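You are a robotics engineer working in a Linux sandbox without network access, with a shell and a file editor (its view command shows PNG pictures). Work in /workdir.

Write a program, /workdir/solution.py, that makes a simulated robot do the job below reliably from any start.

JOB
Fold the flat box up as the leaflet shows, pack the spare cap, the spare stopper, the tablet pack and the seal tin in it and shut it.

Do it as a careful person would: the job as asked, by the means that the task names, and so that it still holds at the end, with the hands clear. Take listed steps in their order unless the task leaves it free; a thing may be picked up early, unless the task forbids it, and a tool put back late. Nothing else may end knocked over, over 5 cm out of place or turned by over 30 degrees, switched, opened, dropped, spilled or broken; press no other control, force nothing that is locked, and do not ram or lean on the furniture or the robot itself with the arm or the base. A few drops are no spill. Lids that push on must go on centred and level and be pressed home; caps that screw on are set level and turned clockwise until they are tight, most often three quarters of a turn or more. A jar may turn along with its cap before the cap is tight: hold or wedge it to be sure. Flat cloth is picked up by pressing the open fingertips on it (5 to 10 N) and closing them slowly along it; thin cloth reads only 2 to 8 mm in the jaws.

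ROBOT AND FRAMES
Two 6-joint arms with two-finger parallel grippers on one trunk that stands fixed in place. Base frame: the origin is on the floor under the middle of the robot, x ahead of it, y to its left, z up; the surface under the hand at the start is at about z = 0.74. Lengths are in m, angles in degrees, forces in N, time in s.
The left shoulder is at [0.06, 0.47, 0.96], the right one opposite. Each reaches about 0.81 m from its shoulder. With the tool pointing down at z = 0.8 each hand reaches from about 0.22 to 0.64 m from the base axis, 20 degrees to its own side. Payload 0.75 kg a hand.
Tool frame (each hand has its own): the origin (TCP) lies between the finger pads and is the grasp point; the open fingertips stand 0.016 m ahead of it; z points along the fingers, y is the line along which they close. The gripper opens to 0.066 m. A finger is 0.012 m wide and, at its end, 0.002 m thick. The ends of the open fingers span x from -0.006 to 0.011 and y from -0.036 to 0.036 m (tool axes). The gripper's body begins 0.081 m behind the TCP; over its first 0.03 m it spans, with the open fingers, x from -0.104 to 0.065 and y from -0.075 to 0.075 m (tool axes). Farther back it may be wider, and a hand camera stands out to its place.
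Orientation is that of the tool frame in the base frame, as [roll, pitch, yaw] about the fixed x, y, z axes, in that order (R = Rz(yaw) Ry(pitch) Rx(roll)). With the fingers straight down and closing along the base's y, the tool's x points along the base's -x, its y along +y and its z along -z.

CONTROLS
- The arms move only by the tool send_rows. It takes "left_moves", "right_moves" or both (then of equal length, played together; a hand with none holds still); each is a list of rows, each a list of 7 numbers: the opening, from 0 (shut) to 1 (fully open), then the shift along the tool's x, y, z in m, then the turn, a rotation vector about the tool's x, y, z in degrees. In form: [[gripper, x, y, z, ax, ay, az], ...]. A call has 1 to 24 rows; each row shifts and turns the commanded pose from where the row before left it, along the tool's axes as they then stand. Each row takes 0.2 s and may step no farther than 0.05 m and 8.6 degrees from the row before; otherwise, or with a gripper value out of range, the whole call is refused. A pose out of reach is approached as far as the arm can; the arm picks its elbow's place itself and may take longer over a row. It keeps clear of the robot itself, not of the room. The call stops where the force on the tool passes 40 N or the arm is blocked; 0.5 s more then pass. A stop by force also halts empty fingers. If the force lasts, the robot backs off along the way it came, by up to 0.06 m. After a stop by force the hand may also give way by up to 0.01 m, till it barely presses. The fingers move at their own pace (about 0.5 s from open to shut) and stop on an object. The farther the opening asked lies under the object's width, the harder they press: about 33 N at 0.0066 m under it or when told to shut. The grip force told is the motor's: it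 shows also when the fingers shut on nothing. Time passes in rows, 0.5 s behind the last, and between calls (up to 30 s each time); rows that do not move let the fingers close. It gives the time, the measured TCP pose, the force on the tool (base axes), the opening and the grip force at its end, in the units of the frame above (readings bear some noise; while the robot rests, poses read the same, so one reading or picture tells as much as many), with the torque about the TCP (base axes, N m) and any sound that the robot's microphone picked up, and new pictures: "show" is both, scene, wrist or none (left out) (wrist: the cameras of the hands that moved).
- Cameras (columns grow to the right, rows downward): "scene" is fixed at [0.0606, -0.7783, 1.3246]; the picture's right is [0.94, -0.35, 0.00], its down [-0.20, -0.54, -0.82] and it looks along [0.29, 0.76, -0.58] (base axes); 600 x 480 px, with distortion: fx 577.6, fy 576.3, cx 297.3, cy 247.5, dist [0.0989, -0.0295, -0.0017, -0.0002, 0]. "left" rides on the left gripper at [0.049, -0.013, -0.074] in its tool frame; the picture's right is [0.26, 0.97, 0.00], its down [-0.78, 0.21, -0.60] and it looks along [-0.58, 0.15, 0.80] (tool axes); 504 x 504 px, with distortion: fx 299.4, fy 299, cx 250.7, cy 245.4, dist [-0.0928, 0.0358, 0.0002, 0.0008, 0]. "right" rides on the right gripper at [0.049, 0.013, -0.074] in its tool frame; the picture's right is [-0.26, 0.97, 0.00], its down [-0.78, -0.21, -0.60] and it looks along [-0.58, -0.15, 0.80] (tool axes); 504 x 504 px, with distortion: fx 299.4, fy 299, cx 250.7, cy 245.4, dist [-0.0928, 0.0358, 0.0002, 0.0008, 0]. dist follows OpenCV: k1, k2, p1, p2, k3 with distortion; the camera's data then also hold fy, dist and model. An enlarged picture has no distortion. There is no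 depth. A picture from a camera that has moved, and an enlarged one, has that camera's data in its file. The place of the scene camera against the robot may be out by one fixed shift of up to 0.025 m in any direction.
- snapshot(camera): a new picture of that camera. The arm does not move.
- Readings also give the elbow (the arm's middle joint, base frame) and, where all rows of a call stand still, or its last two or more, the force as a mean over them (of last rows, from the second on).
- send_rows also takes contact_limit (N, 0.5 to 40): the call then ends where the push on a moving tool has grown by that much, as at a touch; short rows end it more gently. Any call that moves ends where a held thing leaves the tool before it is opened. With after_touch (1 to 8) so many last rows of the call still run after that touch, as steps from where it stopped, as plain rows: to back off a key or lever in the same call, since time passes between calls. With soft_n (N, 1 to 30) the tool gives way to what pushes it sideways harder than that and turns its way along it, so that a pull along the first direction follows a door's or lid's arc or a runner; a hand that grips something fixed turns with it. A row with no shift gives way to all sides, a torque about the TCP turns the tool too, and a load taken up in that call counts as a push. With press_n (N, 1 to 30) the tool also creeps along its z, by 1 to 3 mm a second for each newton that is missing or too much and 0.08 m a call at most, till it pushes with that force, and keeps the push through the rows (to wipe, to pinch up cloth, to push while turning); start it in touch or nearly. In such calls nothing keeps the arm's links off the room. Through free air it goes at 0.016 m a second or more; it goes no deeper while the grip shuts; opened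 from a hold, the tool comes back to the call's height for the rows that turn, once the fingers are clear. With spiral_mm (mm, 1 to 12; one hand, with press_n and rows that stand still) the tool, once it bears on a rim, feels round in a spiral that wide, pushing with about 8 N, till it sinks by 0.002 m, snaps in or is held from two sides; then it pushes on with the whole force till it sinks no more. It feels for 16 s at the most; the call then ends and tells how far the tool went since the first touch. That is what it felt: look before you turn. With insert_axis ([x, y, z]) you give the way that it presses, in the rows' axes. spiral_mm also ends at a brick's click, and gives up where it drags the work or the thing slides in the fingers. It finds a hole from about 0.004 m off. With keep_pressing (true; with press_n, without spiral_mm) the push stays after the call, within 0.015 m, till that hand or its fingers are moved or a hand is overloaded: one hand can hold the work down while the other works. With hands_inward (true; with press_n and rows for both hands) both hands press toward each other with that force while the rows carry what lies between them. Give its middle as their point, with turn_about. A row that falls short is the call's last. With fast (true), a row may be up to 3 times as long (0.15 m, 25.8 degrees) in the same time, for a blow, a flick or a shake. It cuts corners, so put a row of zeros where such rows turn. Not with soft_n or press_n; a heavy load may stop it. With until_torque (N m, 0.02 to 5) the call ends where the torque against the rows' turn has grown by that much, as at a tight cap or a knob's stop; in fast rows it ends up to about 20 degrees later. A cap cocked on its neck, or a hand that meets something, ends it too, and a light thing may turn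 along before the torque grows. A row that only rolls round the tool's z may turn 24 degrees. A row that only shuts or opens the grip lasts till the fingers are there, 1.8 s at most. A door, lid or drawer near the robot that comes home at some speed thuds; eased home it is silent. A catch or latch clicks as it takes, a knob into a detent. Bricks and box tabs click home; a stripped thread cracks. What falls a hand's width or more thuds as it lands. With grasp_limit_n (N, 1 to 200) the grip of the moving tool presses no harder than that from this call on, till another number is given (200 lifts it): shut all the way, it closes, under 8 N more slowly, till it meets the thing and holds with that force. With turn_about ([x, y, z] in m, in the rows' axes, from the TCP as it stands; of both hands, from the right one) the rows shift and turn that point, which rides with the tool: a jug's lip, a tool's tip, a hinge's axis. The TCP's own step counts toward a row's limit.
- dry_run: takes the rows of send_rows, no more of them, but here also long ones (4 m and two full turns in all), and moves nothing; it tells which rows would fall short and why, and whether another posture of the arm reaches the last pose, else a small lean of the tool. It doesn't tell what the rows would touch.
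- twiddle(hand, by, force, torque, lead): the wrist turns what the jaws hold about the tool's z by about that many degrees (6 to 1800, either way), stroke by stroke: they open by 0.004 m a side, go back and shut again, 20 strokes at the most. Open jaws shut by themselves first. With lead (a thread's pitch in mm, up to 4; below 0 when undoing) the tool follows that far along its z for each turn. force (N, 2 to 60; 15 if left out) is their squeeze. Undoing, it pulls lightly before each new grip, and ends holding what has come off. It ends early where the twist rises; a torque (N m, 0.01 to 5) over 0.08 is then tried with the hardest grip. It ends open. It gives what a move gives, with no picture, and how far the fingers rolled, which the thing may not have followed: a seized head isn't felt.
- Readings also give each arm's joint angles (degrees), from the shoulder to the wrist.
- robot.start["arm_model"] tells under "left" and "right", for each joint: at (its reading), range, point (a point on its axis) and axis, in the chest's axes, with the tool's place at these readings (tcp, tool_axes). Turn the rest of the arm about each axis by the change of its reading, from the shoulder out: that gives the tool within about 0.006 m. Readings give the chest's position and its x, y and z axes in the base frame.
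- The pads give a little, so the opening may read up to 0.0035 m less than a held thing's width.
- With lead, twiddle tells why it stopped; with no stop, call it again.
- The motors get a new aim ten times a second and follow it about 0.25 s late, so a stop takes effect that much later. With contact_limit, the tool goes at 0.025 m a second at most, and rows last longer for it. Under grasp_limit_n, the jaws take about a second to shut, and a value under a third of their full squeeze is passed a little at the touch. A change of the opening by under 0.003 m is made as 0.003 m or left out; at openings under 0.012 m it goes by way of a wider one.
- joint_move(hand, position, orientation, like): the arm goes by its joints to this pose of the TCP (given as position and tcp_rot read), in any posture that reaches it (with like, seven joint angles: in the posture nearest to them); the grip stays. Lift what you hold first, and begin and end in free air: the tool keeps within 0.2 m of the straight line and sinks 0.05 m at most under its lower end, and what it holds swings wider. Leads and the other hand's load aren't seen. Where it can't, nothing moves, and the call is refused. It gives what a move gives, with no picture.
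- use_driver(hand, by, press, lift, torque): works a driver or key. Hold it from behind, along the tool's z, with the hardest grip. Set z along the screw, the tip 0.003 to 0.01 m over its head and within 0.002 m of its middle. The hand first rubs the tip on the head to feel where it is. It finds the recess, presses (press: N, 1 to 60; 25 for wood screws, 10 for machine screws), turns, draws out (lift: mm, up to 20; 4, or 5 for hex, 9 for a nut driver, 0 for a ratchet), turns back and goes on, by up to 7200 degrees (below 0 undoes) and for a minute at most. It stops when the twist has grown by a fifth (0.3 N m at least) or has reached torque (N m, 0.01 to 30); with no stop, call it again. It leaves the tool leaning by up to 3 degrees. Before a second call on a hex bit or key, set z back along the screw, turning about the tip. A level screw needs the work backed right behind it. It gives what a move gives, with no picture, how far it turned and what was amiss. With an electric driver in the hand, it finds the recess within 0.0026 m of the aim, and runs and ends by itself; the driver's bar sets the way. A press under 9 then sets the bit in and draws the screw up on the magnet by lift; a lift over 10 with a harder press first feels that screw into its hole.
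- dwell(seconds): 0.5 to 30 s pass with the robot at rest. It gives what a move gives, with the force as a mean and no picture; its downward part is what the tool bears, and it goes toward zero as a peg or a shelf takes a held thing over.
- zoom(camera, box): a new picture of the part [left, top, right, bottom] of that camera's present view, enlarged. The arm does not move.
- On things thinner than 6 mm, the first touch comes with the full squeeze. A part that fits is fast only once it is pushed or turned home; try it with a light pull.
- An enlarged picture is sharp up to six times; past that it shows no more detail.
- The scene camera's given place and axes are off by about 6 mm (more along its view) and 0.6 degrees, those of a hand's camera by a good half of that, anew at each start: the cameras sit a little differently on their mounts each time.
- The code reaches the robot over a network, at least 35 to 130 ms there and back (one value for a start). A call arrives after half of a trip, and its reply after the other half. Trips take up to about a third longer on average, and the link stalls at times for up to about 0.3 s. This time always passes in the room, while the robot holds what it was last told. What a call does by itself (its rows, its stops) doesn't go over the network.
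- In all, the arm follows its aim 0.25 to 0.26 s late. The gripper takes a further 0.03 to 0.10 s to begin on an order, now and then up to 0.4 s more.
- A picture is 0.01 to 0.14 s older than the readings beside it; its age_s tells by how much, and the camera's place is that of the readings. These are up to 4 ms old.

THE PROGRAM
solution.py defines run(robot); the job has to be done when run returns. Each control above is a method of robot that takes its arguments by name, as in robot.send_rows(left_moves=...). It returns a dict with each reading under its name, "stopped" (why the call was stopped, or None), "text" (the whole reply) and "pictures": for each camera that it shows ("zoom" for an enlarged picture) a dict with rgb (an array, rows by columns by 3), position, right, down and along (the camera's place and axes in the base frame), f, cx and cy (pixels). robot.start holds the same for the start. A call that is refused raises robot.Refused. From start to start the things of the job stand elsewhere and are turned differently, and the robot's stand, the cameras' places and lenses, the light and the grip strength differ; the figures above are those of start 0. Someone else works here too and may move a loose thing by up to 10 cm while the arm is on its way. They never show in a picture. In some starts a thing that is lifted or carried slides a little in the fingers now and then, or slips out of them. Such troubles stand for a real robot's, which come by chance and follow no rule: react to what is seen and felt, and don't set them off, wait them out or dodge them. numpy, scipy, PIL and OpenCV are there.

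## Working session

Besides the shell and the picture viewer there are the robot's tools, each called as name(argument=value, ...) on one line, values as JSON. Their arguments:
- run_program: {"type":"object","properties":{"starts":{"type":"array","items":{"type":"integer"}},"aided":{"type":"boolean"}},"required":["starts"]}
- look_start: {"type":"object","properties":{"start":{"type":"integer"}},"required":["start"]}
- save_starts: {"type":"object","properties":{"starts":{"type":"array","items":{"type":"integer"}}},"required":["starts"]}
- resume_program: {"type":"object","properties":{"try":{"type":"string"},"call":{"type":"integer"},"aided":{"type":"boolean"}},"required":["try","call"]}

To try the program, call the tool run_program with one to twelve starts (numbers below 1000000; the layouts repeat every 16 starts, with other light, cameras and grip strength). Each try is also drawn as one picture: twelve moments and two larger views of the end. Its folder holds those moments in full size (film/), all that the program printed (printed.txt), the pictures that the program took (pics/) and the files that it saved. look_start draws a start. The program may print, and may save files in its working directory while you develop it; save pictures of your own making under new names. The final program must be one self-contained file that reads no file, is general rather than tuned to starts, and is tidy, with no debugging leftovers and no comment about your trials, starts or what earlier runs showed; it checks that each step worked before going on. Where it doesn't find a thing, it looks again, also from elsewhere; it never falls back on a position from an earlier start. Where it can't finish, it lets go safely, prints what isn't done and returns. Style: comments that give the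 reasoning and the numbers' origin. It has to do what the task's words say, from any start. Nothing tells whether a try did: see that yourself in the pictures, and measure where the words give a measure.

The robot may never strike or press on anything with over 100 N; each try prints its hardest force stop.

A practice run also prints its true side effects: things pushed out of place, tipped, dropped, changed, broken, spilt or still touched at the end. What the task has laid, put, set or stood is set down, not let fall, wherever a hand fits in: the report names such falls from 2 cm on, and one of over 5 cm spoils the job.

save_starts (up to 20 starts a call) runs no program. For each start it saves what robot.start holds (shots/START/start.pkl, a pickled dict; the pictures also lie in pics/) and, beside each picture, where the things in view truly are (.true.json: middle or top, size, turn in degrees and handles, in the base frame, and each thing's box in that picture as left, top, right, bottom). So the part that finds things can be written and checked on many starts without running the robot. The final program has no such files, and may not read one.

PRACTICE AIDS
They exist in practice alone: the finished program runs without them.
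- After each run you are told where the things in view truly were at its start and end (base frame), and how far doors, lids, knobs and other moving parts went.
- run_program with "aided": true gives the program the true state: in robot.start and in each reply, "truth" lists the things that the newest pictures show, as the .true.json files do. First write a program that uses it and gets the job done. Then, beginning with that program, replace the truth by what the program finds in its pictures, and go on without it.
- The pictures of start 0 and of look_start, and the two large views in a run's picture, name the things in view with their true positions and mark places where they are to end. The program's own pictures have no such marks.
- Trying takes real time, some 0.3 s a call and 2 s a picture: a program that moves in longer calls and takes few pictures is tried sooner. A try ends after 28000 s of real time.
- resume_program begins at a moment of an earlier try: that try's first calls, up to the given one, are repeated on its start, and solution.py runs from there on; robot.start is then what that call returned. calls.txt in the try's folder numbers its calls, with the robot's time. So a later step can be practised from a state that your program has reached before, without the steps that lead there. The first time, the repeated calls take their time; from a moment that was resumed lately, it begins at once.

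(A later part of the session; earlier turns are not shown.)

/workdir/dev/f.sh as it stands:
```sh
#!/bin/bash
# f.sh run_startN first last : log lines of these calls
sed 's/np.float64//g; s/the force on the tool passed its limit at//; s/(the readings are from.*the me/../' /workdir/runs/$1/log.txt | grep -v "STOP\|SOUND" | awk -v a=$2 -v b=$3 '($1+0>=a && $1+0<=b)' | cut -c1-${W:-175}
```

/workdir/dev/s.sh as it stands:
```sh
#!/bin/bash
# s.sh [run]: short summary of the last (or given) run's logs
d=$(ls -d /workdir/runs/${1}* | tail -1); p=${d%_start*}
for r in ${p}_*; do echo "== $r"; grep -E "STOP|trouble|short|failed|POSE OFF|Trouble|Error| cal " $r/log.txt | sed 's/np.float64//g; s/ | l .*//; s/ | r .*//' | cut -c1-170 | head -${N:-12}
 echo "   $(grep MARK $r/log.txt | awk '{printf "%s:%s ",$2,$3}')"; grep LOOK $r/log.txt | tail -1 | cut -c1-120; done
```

```bash
cd /workdir; dev/s.sh 074
```

```text
== /workdir/runs/074_start3
58 cal 22 chi 1.1 blank [415.9 -91.9] -14.7 front 261.0 back [811. 679. 709. 757. 811.] [('ack', [413.0, -468.0]), ('tin', [641.0, -360.0]), ('cap', [319.0, 176.0]), ('pe
   survey:58 clear_table:123 sides:236 ears:298 front:355 wings:449 flap:479 back:525 fill:597 shut:630 
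630 LOOK [405.   53.9] 2.1 back=89(87) lid=91(95) flap=85 wingN=108(99)
== /workdir/runs/074_start4
58 cal 22 chi 1.3 blank [442.5   4.1] 7.3 front 225.0 back [652. 685. 718. 811. 811.] [('ack', [342.0, -315.0]), ('tin', [436.0, -376.0]), ('cap', [391.0, 352.0]), ('per'
313 LOOK [407.6  20.2] 2.3 front=52 top=37 inner=7(12) sideN=75(92) POSE OFF [-0.9  3.3] 0.0
   survey:58 clear_table:123 sides:222 ears:284 front:340 wings:429 flap:459 back:503 fill:575 shut:608 
608 LOOK [398.5  47.5] 2.2 back=89 lid=91(95) flap=85 wingN=106(98)
== /workdir/runs/074_start5
58 cal 22 chi 0.9 blank [475.7  83.5] -2.0 front 225.0 back [811. 811. 775. 658. 682.] [('ack', [363.0, -297.0]), ('tin', [288.0, -185.0]), ('cap', [573.0, 317.0]), ('per
406 LOOK [402.4  98.4] -33.4 front=73(52) top=87(41) inner=109(69) sideN=71(79) POSE OFF [29.  -2.4] -0.3
410 LOOK [387.1 121. ] -33.4 front=89(52) top=86(41) inner=93(69) sideN=89(79) sideF=89(79) POSE OFF [13.7 20.3] -0.4
424 LOOK [406.9  39.9] -14.7 front=89(40) top=86(42) inner=93(70) sideN=89(77) sideF=89(79) frontEF=89(76) POSE OFF [5.3 6.6] -1.7
438 LOOK [402.7  31.7] -14.8 front=89(40) top=86(42) inner=93(70) sideN=89(77) sideF=89(79) frontEF=89(76) wingF=8(12) POSE OFF [ 4.1 -1.6] -1.8
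456 LOOK [401.5  31.6] -14.6 front=89(40) top=86(42) inner=93(70) sideN=89(77) sideF=89(79) frontEF=89(76) wingF=102 POSE OFF [ 2.9 -2.7] -1.5
467 LOOK [435.7  90.4] -7.2 front=89(41) top=86(42) inner=93(70) sideN=89(77) sideF=89(78) frontEF=89(76) POSE OFF [5.  6.6] -2.2
548 LOOK [413.4  50.6] -3.8 front=89(41) top=86(42) inner=93(70) sideN=89(77) wingN=106(98) sideF=89(78) frontEF=89(76) POSE OFF [4.  4.2] -1.8
564 LOOK failed
569 LOOK [414.3  43.8] -3.4 front=89(41) top=86(42) inner=93(70) back=8(11) lid=3(-0) sideN=89(77) wingN=106(98) sideF=89(78) frontEF=89(76) POSE OFF [ 4.9 -2.6] -1.4
585 LOOK [413.7  53.8] -3.4 front=89(41) top=86(42) inner=93(70) back=35(44) lid=7(0) sideN=89(77) wingN=106(98) sideF=89(78) frontEF=89(76) POSE OFF [4.3 7.4] -1.3
661 LOOK [414.   55.1] -3.2 front=89(41) top=86(42) inner=93(70) back=30(43) lid=9(0) sideN=89(77) wingN=106(98) sideF=89(78) frontEF=89(76) POSE OFF [4.7 8.7] -1.2
   survey:58 clear_table:123 sides:235 ears:297 front:410 wings:500 flap:532 back:585 fill:661 
816 LOOK [406.2 161.8] 7.1 front=89(13) top=86(41) inner=93(70) back=81(85) lid=11(17) flap=79 sideN=89(73) backEN=89(98
== /workdir/runs/074_start6
57 cal 22 chi 1.3 blank [439.4 113.7] 8.9 front 225.0 back [739. 637. 673. 709. 811.] [('ack', [321.0, -273.0]), ('tin', [446.0, -353.0]), ('cap', [327.0, 344.0]), ('per'
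   survey:57 clear_table:122 sides:216 ears:278 front:486 wings:581 flap:612 back:656 fill:731 shut:764 
764 LOOK [412.1  58.6] 3.4 back=89 lid=91(95) flap=85 wingN=110(99)
== /workdir/runs/074_start7
58 cal 22 chi 1.2 blank [259.2  49.8] 37.7 front 162.0 back [739. 811. 607. 562. 553.] [('ack', [306.0, -278.0]), ('tin', [462.0, -302.0]), ('cap', [296.0, 499.0]), ('per
554 ('trouble', 'the seal tin is not to be seen') |  | d 2,-1 1 | 
590 ('trouble', 'the seal tin is not to be seen') |  | d 2,-1 1 | 
    raise Trouble(f"the {item.name} is not to be seen")
<run_path>.Trouble: the seal tin is not to be seen
   survey:58 clear_table:116 sides:229 ears:291 front:347 wings:428 flap:458 back:489 
489 LOOK [380.1  53.3] 2.5 back=49(44) lid=0 flap=70(61) wingN=131(98)
== /workdir/runs/074_start8
58 cal 22 chi 0.8 blank [429.8  35.9] -18.1 front 225.0 back [811. 676. 688. 721. 811.] [('ack', [493.0, -367.0]), ('tin', [589.0, -265.0]), ('cap', [397.0, 286.0]), ('pe
187 ('trouble', 'the left arm does not reach [515.  74. 739.]') |  | d 1,0 -0
   STOP 263 stopped in row 3 (left hand): the force on the tool passed its limit at 40 N (the readings are from after the 
263 ('trouble', 'stopped in row 3 (left hand): the force on the tool passed its limit at 40 N (the readings are from after the stop); the commanded pose is now the mea') 
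   survey:58 clear_table:123 sides:339 ears:401 front:458 wings:550 flap:580 back:624 fill:696 shut:729 
729 LOOK [399.9  47.3] 1.4 back=89 lid=91(95) flap=84 wingN=111(100)
```

```bash
cd /workdir; W=170 dev/f.sh 074_start5 297 410 | grep -v "squeezed\|peak"; echo; W=170 dev/f.sh 074_start6 278 486 | grep -v "squeezed\|peak"
```

```text
297 LOOK [418.9  14.2] -0.2 backEF=87
312 LOOK [420.8   6.5] -0.1 front=1 top=5(0) inner=0(8)
328 LOOK [422.9  -0.1] 0.1 front=1 top=0 inner=14
332 clamped | top=0 inner=14 sideN=92 | d -4,-0 1 | r -95,-13,5 e -8,-1,-0 F -7,-8,24 w2
335 under |  | d -3,1 1 | l 40,158,4 e 2,-0,1 F -6,3,4 w36 r -95,-12,5 e -8,-0,0 F -5,-6,24 w2
338 rolled | front=92 top=38 inner=56 frontEN=116 sideF=81 frontEF=108 | d -2,-0 -0 | l 39,35,48 e 1,-0,2 F -4,6,11 w36 r -94,-12,5 e -7,0,0 F -3,-2,23 w2
342 LOOK [421.1   0.1] 0.1 front=50 top=32(18) inner=8(29) sideN=71(92) frontEN=88(114)
345 hooked | top=26 inner=88 frontEN=109 frontEF=93 | d 1,1 -0 | l 43,41,37 e 5,2,7 F -10,8,17 w45 r -91,-11,5 e -6,1,-0 F -6,-2,21 w2
346 (89, 92, 45) | top=28 inner=95 frontEN=107 | d 1,1 -0 | l 43,44,33 e 5,-1,11 F -6,3,14 w38 r -91,-11,5 e -6,1,0 F -2,1,20 w2
347 (90, 92, 60) |  | d 1,2 1 | l 42,45,32 e 4,-6,16 F 4,-10,17 w32 r -91,-11,5 e -6,1,0 F -1,5,18 w2
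348 pinched | inner=97 frontEN=105 | d 1,2 1 | l 42,61,31 e 4,-8,14 F 5,-6,11 w32 r -91,-11,5 e -6,1,0 F -5,-4,22 w2
355 ('pressed', 0) | top=47 inner=122 sideN=87 frontEN=90 sideF=87 frontEF=90 | d 5,5 1 | l 46,73,22 e 8,4,5 F -5,9,5 w13 r -61,67,48 e -1,-2,-1 F -3,-7,26 w0
357 ('opened', 0) | top=72 inner=98 | d 5,5 1 | l 46,75,21 e 8,6,4 F 0,-1,0 w18 r -61,65,46 e -1,-4,-3 F -1,-4,27 w0
361 ('pressed', 0) | front=89 top=76 inner=93 | d 5,6 1 | l 46,74,21 e 8,5,4 F -2,3,1 w14 r -61,66,45 e -1,-3,-4 F -0,-2,25 w0
363 ('opened', 0) |  | d 5,6 1 | l 45,74,22 e 7,5,5 F -7,7,-1 w18 r -61,66,45 e -1,-3,-4 F 3,6,26 w0
367 ('pressed', 0) | top=69 inner=111 | d 6,4 1 | l 46,74,21 e 8,5,4 F -1,1,0 w8 r -63,58,30 e -3,-11,-19 F 2,5,22 w0
369 ('opened', 0) | top=62 inner=102 | d 6,4 1 | l 46,73,22 e 8,4,5 F -6,5,0 w19 r -64,58,29 e -4,-11,-20 F 2,4,23 w0
373 ('pressed', 0) | top=64 inner=116 | d 5,4 1 | l 46,74,22 e 8,5,5 F 8,-8,4 w8 r -63,58,29 e -3,-11,-20 F 3,7,23 w0
375 ('opened', 0) | top=60 inner=102 | d 5,4 1 | l 45,72,22 e 7,3,5 F -1,-0,-0 w19 r -64,58,29 e -4,-11,-20 F 2,5,22 w0
379 ('pressed', 0) | top=63 inner=117 | d 4,4 -0 | l 45,74,22 e 7,5,5 F 4,-5,1 w8 r -63,57,28 e -3,-12,-21 F 3,6,20 w0
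381 ('opened', 0) | top=59 inner=99 | d 4,5 -0 | l 44,71,24 e 6,2,7 F -7,7,1 w19 r -64,57,28 e -4,-12,-21 F 3,4,21 w0
385 ('pressed', 0) | top=63 inner=117 | d 3,3 -0 | l 44,73,22 e 6,4,5 F 9,-10,3 w8 r -63,57,28 e -3,-12,-21 F 4,6,21 w0
387 ('opened', 0) | top=59 inner=99 | d 3,4 -0 | l 44,70,25 e 6,1,8 F -7,7,1 w18 r -64,57,28 e -4,-12,-21 F 3,4,19 w0
391 ('pressed', 0) | top=62 inner=117 | d 1,3 -1 | l 44,72,23 e 6,3,6 F 3,-4,2 w8 r -63,56,27 e -3,-13,-22 F 3,2,19 w0
393 ('opened', 0) | top=59 inner=100 | d 1,3 -1 | l 43,69,26 e 5,-0,9 F -5,6,0 w18 r -63,56,26 e -3,-13,-23 F 1,1,18 w0
397 ('pressed', 0) | top=62 inner=118 | d 1,2 -1 | l 43,71,24 e 5,2,7 F 8,-8,4 w8 r -63,56,26 e -3,-13,-23 F 3,3,19 w0
399 ('opened', 0) | top=58 inner=99 | d 0,2 -1 | l 42,68,27 e 4,-1,10 F -7,6,2 w18 r -64,56,26 e -4,-13,-23 F 2,3,21 w0
406 LOOK [402.4  98.4] -33.4 front=73(52) top=87(41) inner=109(69) sideN=71(79) POSE OFF [29.  -2.4] -0.3
410 LOOK [387.1 121. ] -33.4 front=89(52) top=86(41) inner=93(69) sideN=89(79) sideF=89(79) POSE OFF [13.7 20.3] -0.4
410 ('arrange', 25, 25, array([388.,  48.]), 0) | front=52 top=41 inner=69 sideN=79 frontEN=85 sideF=79 frontEF=84 | d -0,-24 0 | 

278 LOOK [414.2  37. ] 2.5 backEF=87
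293 LOOK [416.4  29.3] 2.6 front=1 top=5(0) inner=0(8)
309 LOOK [418.6  22. ] 2.7 front=0 top=4(1) inner=10(15)
313 clamped | top=1 inner=15 sideN=92 | d -4,-1 0 | r -95,-14,5 e -8,-2,0 F -8,-11,26 w2
316 under |  | d -3,0 0 | l 39,158,3 e 1,0,-0 F -6,4,5 w36 r -94,-13,5 e -7,-1,0 F -6,-6,24 w2
319 rolled | front=92 top=25 inner=70 frontEN=123 sideF=80 frontEF=106 | d -2,-1 -1 | l 39,36,49 e 1,0,4 F -5,6,11 w35 r -93,-12,5 e -6,-0,-0 F -3,-3,24 w2
323 LOOK [416.7  21.9] 2.7 front=51 top=32(10) inner=8(36) sideN=73(92) frontEN=86(117)
326 hooked | top=16 inner=88 frontEN=117 frontEF=93 | d 1,0 -1 | l 41,40,44 e 3,2,14 F -15,14,25 w44 r -90,-12,4 e -5,-0,-1 F -1,1,23 w2
327 (89, 92, 45) | top=18 inner=95 | d 1,0 -1 | l 41,42,39 e 3,-3,18 F -9,6,20 w37 r -90,-12,4 e -5,-0,-0 F -2,0,22 w2
328 (90, 92, 60) |  | d 1,0 -1 | l 41,43,39 e 3,-8,23 F -1,-4,25 w32 r -90,-12,4 e -5,-0,-0 F -1,1,20 w2
329 pinched | frontEN=115 | d 1,0 -1 | l 41,59,38 e 3,-10,21 F -0,-0,18 w32 r -90,-12,4 e -5,-0,-0 F -5,-5,22 w2
336 ('pressed', 0) | top=21 inner=99 frontEN=110 sideF=82 | d 1,0 -1 | l 41,59,36 e 3,-10,19 F -0,-0,14 w30 r -59,69,52 e 1,-0,3 F 1,1,24 w0
338 ('opened', 0) | top=25 frontEN=107 | d 1,0 -1 | l 41,60,34 e 3,-9,17 F 0,-2,12 w30 r -59,68,51 e 1,-1,2 F 1,2,27 w0
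342 ('pressed', 0) | top=22 inner=107 frontEN=102 | d 1,0 -1 | l 42,62,33 e 4,-7,16 F 3,-3,15 w26 r -59,68,51 e 1,-1,2 F 2,-1,28 w0
344 ('opened', 0) | inner=109 frontEN=101 sideF=84 frontEF=92 | d 1,0 -1 | l 41,63,33 e 3,-6,16 F -1,1,14 w24 r -59,68,51 e 1,-1,2 F 0,-1,29 w0
348 ('pressed', 0) | front=90 top=42 inner=123 sideN=87 frontEN=90 sideF=87 frontEF=90 | d 1,0 -1 | l 42,69,28 e 4,-0,11 F 0,3,9 w12 r -59,67,50 e 1,-2,1 F 2,6,34 w0
350 ('opened', 0) | top=84 inner=77 sideN=89 sideF=89 | d 1,0 -1 | l 39,67,22 e 1,-2,5 F 1,-1,3 w18 r -59,64,46 e 1,-5,-3 F 1,2,32 w0
354 ('pressed', 0) | front=88 top=82 inner=83 | d 1,-1 -1 | l 39,67,21 e 1,-2,4 F 0,2,4 w15 r -59,65,46 e 1,-4,-3 F 1,2,29 w0
356 ('opened', 0) |  | d 1,-1 -1 | l 39,68,20 e 1,-1,3 F -0,1,3 w18 r -59,65,46 e 1,-4,-3 F 1,2,30 w0
360 ('pressed', 0) | top=81 inner=86 | d 1,0 -1 | l 38,67,20 e -0,-2,3 F -4,6,5 w15 r -59,65,47 e 1,-4,-2 F 1,3,31 w0
362 ('opened', 0) | inner=84 | d 1,-1 -1 | l 37,68,19 e -1,-1,2 F -3,5,2 w18 r -59,65,46 e 1,-4,-3 F 2,4,29 w0
366 ('pressed', 0) | top=79 inner=88 | d 1,0 -1 | l 37,68,19 e -1,-1,2 F 1,-1,3 w15 r -59,65,47 e 1,-4,-2 F -1,-4,31 w0
368 ('opened', 0) | top=81 inner=86 | d 1,0 -1 | l 37,68,19 e -1,-1,2 F -4,5,2 w18 r -59,65,47 e 1,-4,-2 F -1,-3,30 w0
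372 ('pressed', 0) | top=77 inner=90 | d 1,0 -1 | l 37,68,18 e -1,-1,1 F -7,8,-0 w15 r -59,65,47 e 1,-4,-2 F 2,-1,31 w0
374 ('opened', 0) | top=79 inner=88 | d 1,0 -1 | l 36,68,18 e -2,-1,1 F -3,3,2 w18 r -59,65,47 e 1,-4,-2 F 1,0,30 w0
378 ('pressed', 0) |  | d 1,0 -1 | l 36,68,18 e -2,-1,1 F 1,-2,4 w15 r -59,66,47 e 1,-3,-2 F 2,2,30 w0
380 ('opened', 0) |  | d 1,0 -1 | l 36,68,16 e -2,-1,-1 F -0,-0,0 w18 r -59,65,47 e 1,-4,-2 F 2,2,31 w0
387 LOOK [416.9  17.6] 2.4 front=53 top=46 inner=66
391 clamped | front=52 top=45 inner=67 sideN=92 sideF=81 frontEF=84 | d -5,-2 -0 | r -96,-13,5 e -9,-1,0 F -10,-10,28 w2
394 hooked | front=86 top=40 inner=63 sideF=86 frontEF=116 | d -4,-2 -0 | l 39,36,45 e 1,-3,3 F -8,11,1 w41 r -95,-12,5 e -8,-0,-0 F -7,-9,24 w2
395 (89, 92, 45) | front=88 inner=74 sideF=92 frontEF=115 | d -4,-2 -0 | l 39,38,38 e 1,-6,16 F -8,3,17 w38 r -95,-12,4 e -8,-0,-0 F -5,-4,24 w2
396 (90, 92, 60) | front=90 top=32 inner=84 | d -4,-2 -0 | l 39,40,37 e 1,-11,21 F 1,-8,21 w35 r -95,-12,4 e -8,-0,-0 F -5,-3,23 w2
397 pinched |  | d -4,-1 -0 | l 39,56,36 e 1,-13,19 F 4,-7,14 w35 r -95,-12,4 e -8,-0,-0 F -8,-9,25 w2
404 ('pressed', 0) | top=39 sideN=83 frontEN=93 frontEF=107 | d -1,1 -0 | l 41,59,33 e 3,-10,16 F -2,2,11 w32 r -61,69,51 e -1,0,2 F 1,-0,28 w0
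406 ('opened', 0) | top=48 inner=79 frontEF=104 | d -1,1 -0 | l 41,60,31 e 3,-9,14 F -2,1,7 w31 r -60,69,50 e -0,-0,1 F -1,-2,30 w0
410 ('pressed', 0) | top=63 inner=107 sideN=87 sideF=87 frontEF=91 | d -1,1 -0 | l 41,69,26 e 3,0,9 F -2,2,9 w12 r -60,67,49 e -0,-2,-0 F -2,-4,28 w0
412 ('opened', 0) | top=77 inner=89 frontEN=91 | d -1,1 -0 | l 39,69,20 e 1,0,3 F -6,7,1 w18 r -61,67,47 e -1,-2,-2 F -2,-3,28 w0
416 ('pressed', 0) | top=81 inner=85 frontEN=90 frontEF=90 | d -1,1 -0 | l 39,69,20 e 1,-0,3 F -4,4,4 w15 r -61,68,47 e -1,-1,-2 F -2,-1,30 w0
418 ('opened', 0) | front=88 | d -1,1 -0 | l 39,69,19 e 1,0,2 F -6,6,1 w18 r -61,68,47 e -1,-1,-2 F 0,-2,30 w0
422 ('pressed', 0) |  | d -1,1 -0 | l 38,69,19 e 0,-0,2 F 1,-1,3 w15 r -61,68,47 e -1,-1,-2 F 1,4,30 w0
424 ('opened', 0) |  | d -1,1 -0 | l 39,69,19 e 1,-0,2 F 4,-4,2 w18 r -61,68,47 e -1,-1,-2 F 2,5,30 w0
428 ('pressed', 0) | inner=87 | d -1,1 -0 | l 39,69,18 e 1,-0,1 F 5,-4,4 w15 r -61,68,47 e -1,-1,-2 F 1,3,32 w0
430 ('opened', 0) |  | d -1,1 -0 | l 38,69,18 e 0,0,1 F -8,9,2 w18 r -61,68,47 e -1,-1,-2 F 2,3,31 w0
434 ('pressed', 0) | top=78 inner=89 | d -1,2 -0 | l 38,69,18 e 0,0,1 F -3,3,3 w15 r -61,68,47 e -1,-1,-2 F 1,1,30 w0
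436 ('opened', 0) | top=80 inner=87 | d -1,2 -0 | l 39,69,18 e 1,-0,1 F 3,-2,1 w18 r -61,68,47 e -1,-1,-2 F 2,2,30 w0
440 ('pressed', 0) |  | d -1,2 -0 | l 39,69,17 e 1,0,0 F 5,-4,2 w15 r -60,68,47 e -0,-1,-2 F -0,2,30 w0
442 ('opened', 0) | inner=85 | d -1,2 -0 | l 39,69,18 e 1,-0,1 F 4,-4,0 w18 r -60,68,47 e -0,-1,-2 F 1,1,30 w0
446 ('pressed', 0) | top=77 inner=92 | d -1,2 -0 | l 39,69,17 e 1,0,0 F -4,3,2 w15 r -60,68,47 e 0,-1,-2 F 1,1,30 w0
448 ('opened', 0) | inner=90 | d -1,2 -0 | l 39,69,17 e 1,-0,-0 F 3,-4,1 w18 r -60,68,47 e -0,-1,-2 F 2,1,31 w0
455 LOOK [413.4  14. ] 2.5 front=52 top=47(45) inner=64(67)
459 clamped | front=52 top=45 inner=67 sideN=92 sideF=81 frontEF=84 | d -5,-1 -1 | r -96,-13,5 e -9,-1,0 F -9,-10,24 w2
462 hooked | front=89 top=39 inner=62 sideF=84 frontEF=115 | d -4,-1 -1 | l 42,36,46 e 4,-2,4 F -7,12,0 w38 r -95,-13,5 e -8,-1,-0 F -5,-8,24 w2
463 (89, 92, 45) | front=87 inner=84 sideF=92 frontEF=105 | d -4,-1 -1 | l 41,41,34 e 3,-3,12 F -7,4,14 w38 r -95,-13,5 e -8,-1,-0 F -5,-3,22 w2
464 (90, 92, 60) | front=89 top=32 inner=93 | d -4,-1 -1 | l 41,43,33 e 3,-8,17 F 1,-7,15 w32 r -95,-13,5 e -8,-1,-0 F -4,-3,22 w2
465 pinched |  | d -4,-1 -1 | l 41,58,31 e 3,-11,14 F 5,-8,9 w32 r -95,-13,5 e -8,-1,-0 F -6,-5,22 w2
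472 ('pressed', 2) | front=91 top=79 inner=101 sideN=89 sideF=89 frontEF=90 | d -1,-3 -1 | l 43,67,23 e 5,-2,6 F 5,-3,4 w9 r -59,68,48 e 1,-1,-1 F 4,6,26 w0
474 ('opened', 2) | top=85 inner=94 | d -1,-3 -1 | l 42,67,22 e 4,-2,5 F -1,2,2 w18 r -59,67,47 e 1,-2,-2 F 3,7,24 w0
481 LOOK [412.1  10.7] 2.4 front=91 top=86 inner=95(92)
486 LOOK [412.    9.1] 2.5 
486 ('arrange', -76, 25, array([393.,  45.]), 0) | inner=92 | d -1,1 -1 | 
```

```bash
cd /workdir; wc -l src/*; ls dev; ls -d */ | head -100
```

```text
  239 src/a_core.py
  168 src/b_box.py
  188 src/c_move.py
  323 src/d_see.py
  280 src/e_work.py
  371 src/f_fold.py
  143 src/f_shut.py
  104 src/g_job.py
 1816 total
b.sh
bias.pkl
blank_rect.png
box.py
cal.pkl
cal_0.pkl
cal_1.pkl
cal_10.pkl
cal_11.pkl
cal_13.pkl
cal_3.pkl
cal_7.pkl
cal_9.pkl
check.py
core.py
core_v1.py
data.py
dbg.py
dbg2.py
dev3.py
errfit.py
errfit2.py
errfit3.py
ex.sh
exp.py
exphead.py
f.sh
fake.py
fake2.py
flat.py
fold.py
fold_v1.py
geo0.py
go.sh
ident.py
ident2.py
ident3.py
kin.py
l.sh
lib0.py
log.txt
mk.sh
mont.py
overview.py
pics.py
plan_view.py
planv.py
plot.py
poses.pkl
rect.py
s.sh
stiff.py
sub.py
t1.py
t2.py
t_bias.py
t_bias2.py
t_bias3.py
t_cal.py
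t_col.py
t_gap.py
t_item.py
t_keys.py
t_look.py
t_map.py
t_over.py
t_pack.py
t_pinch.py
t_stop.py
t_tip.py
trace.py
x_a.py
x_cal.py
x_go.py
dev/
pics/
runs/
shots/
src/
start0/
```

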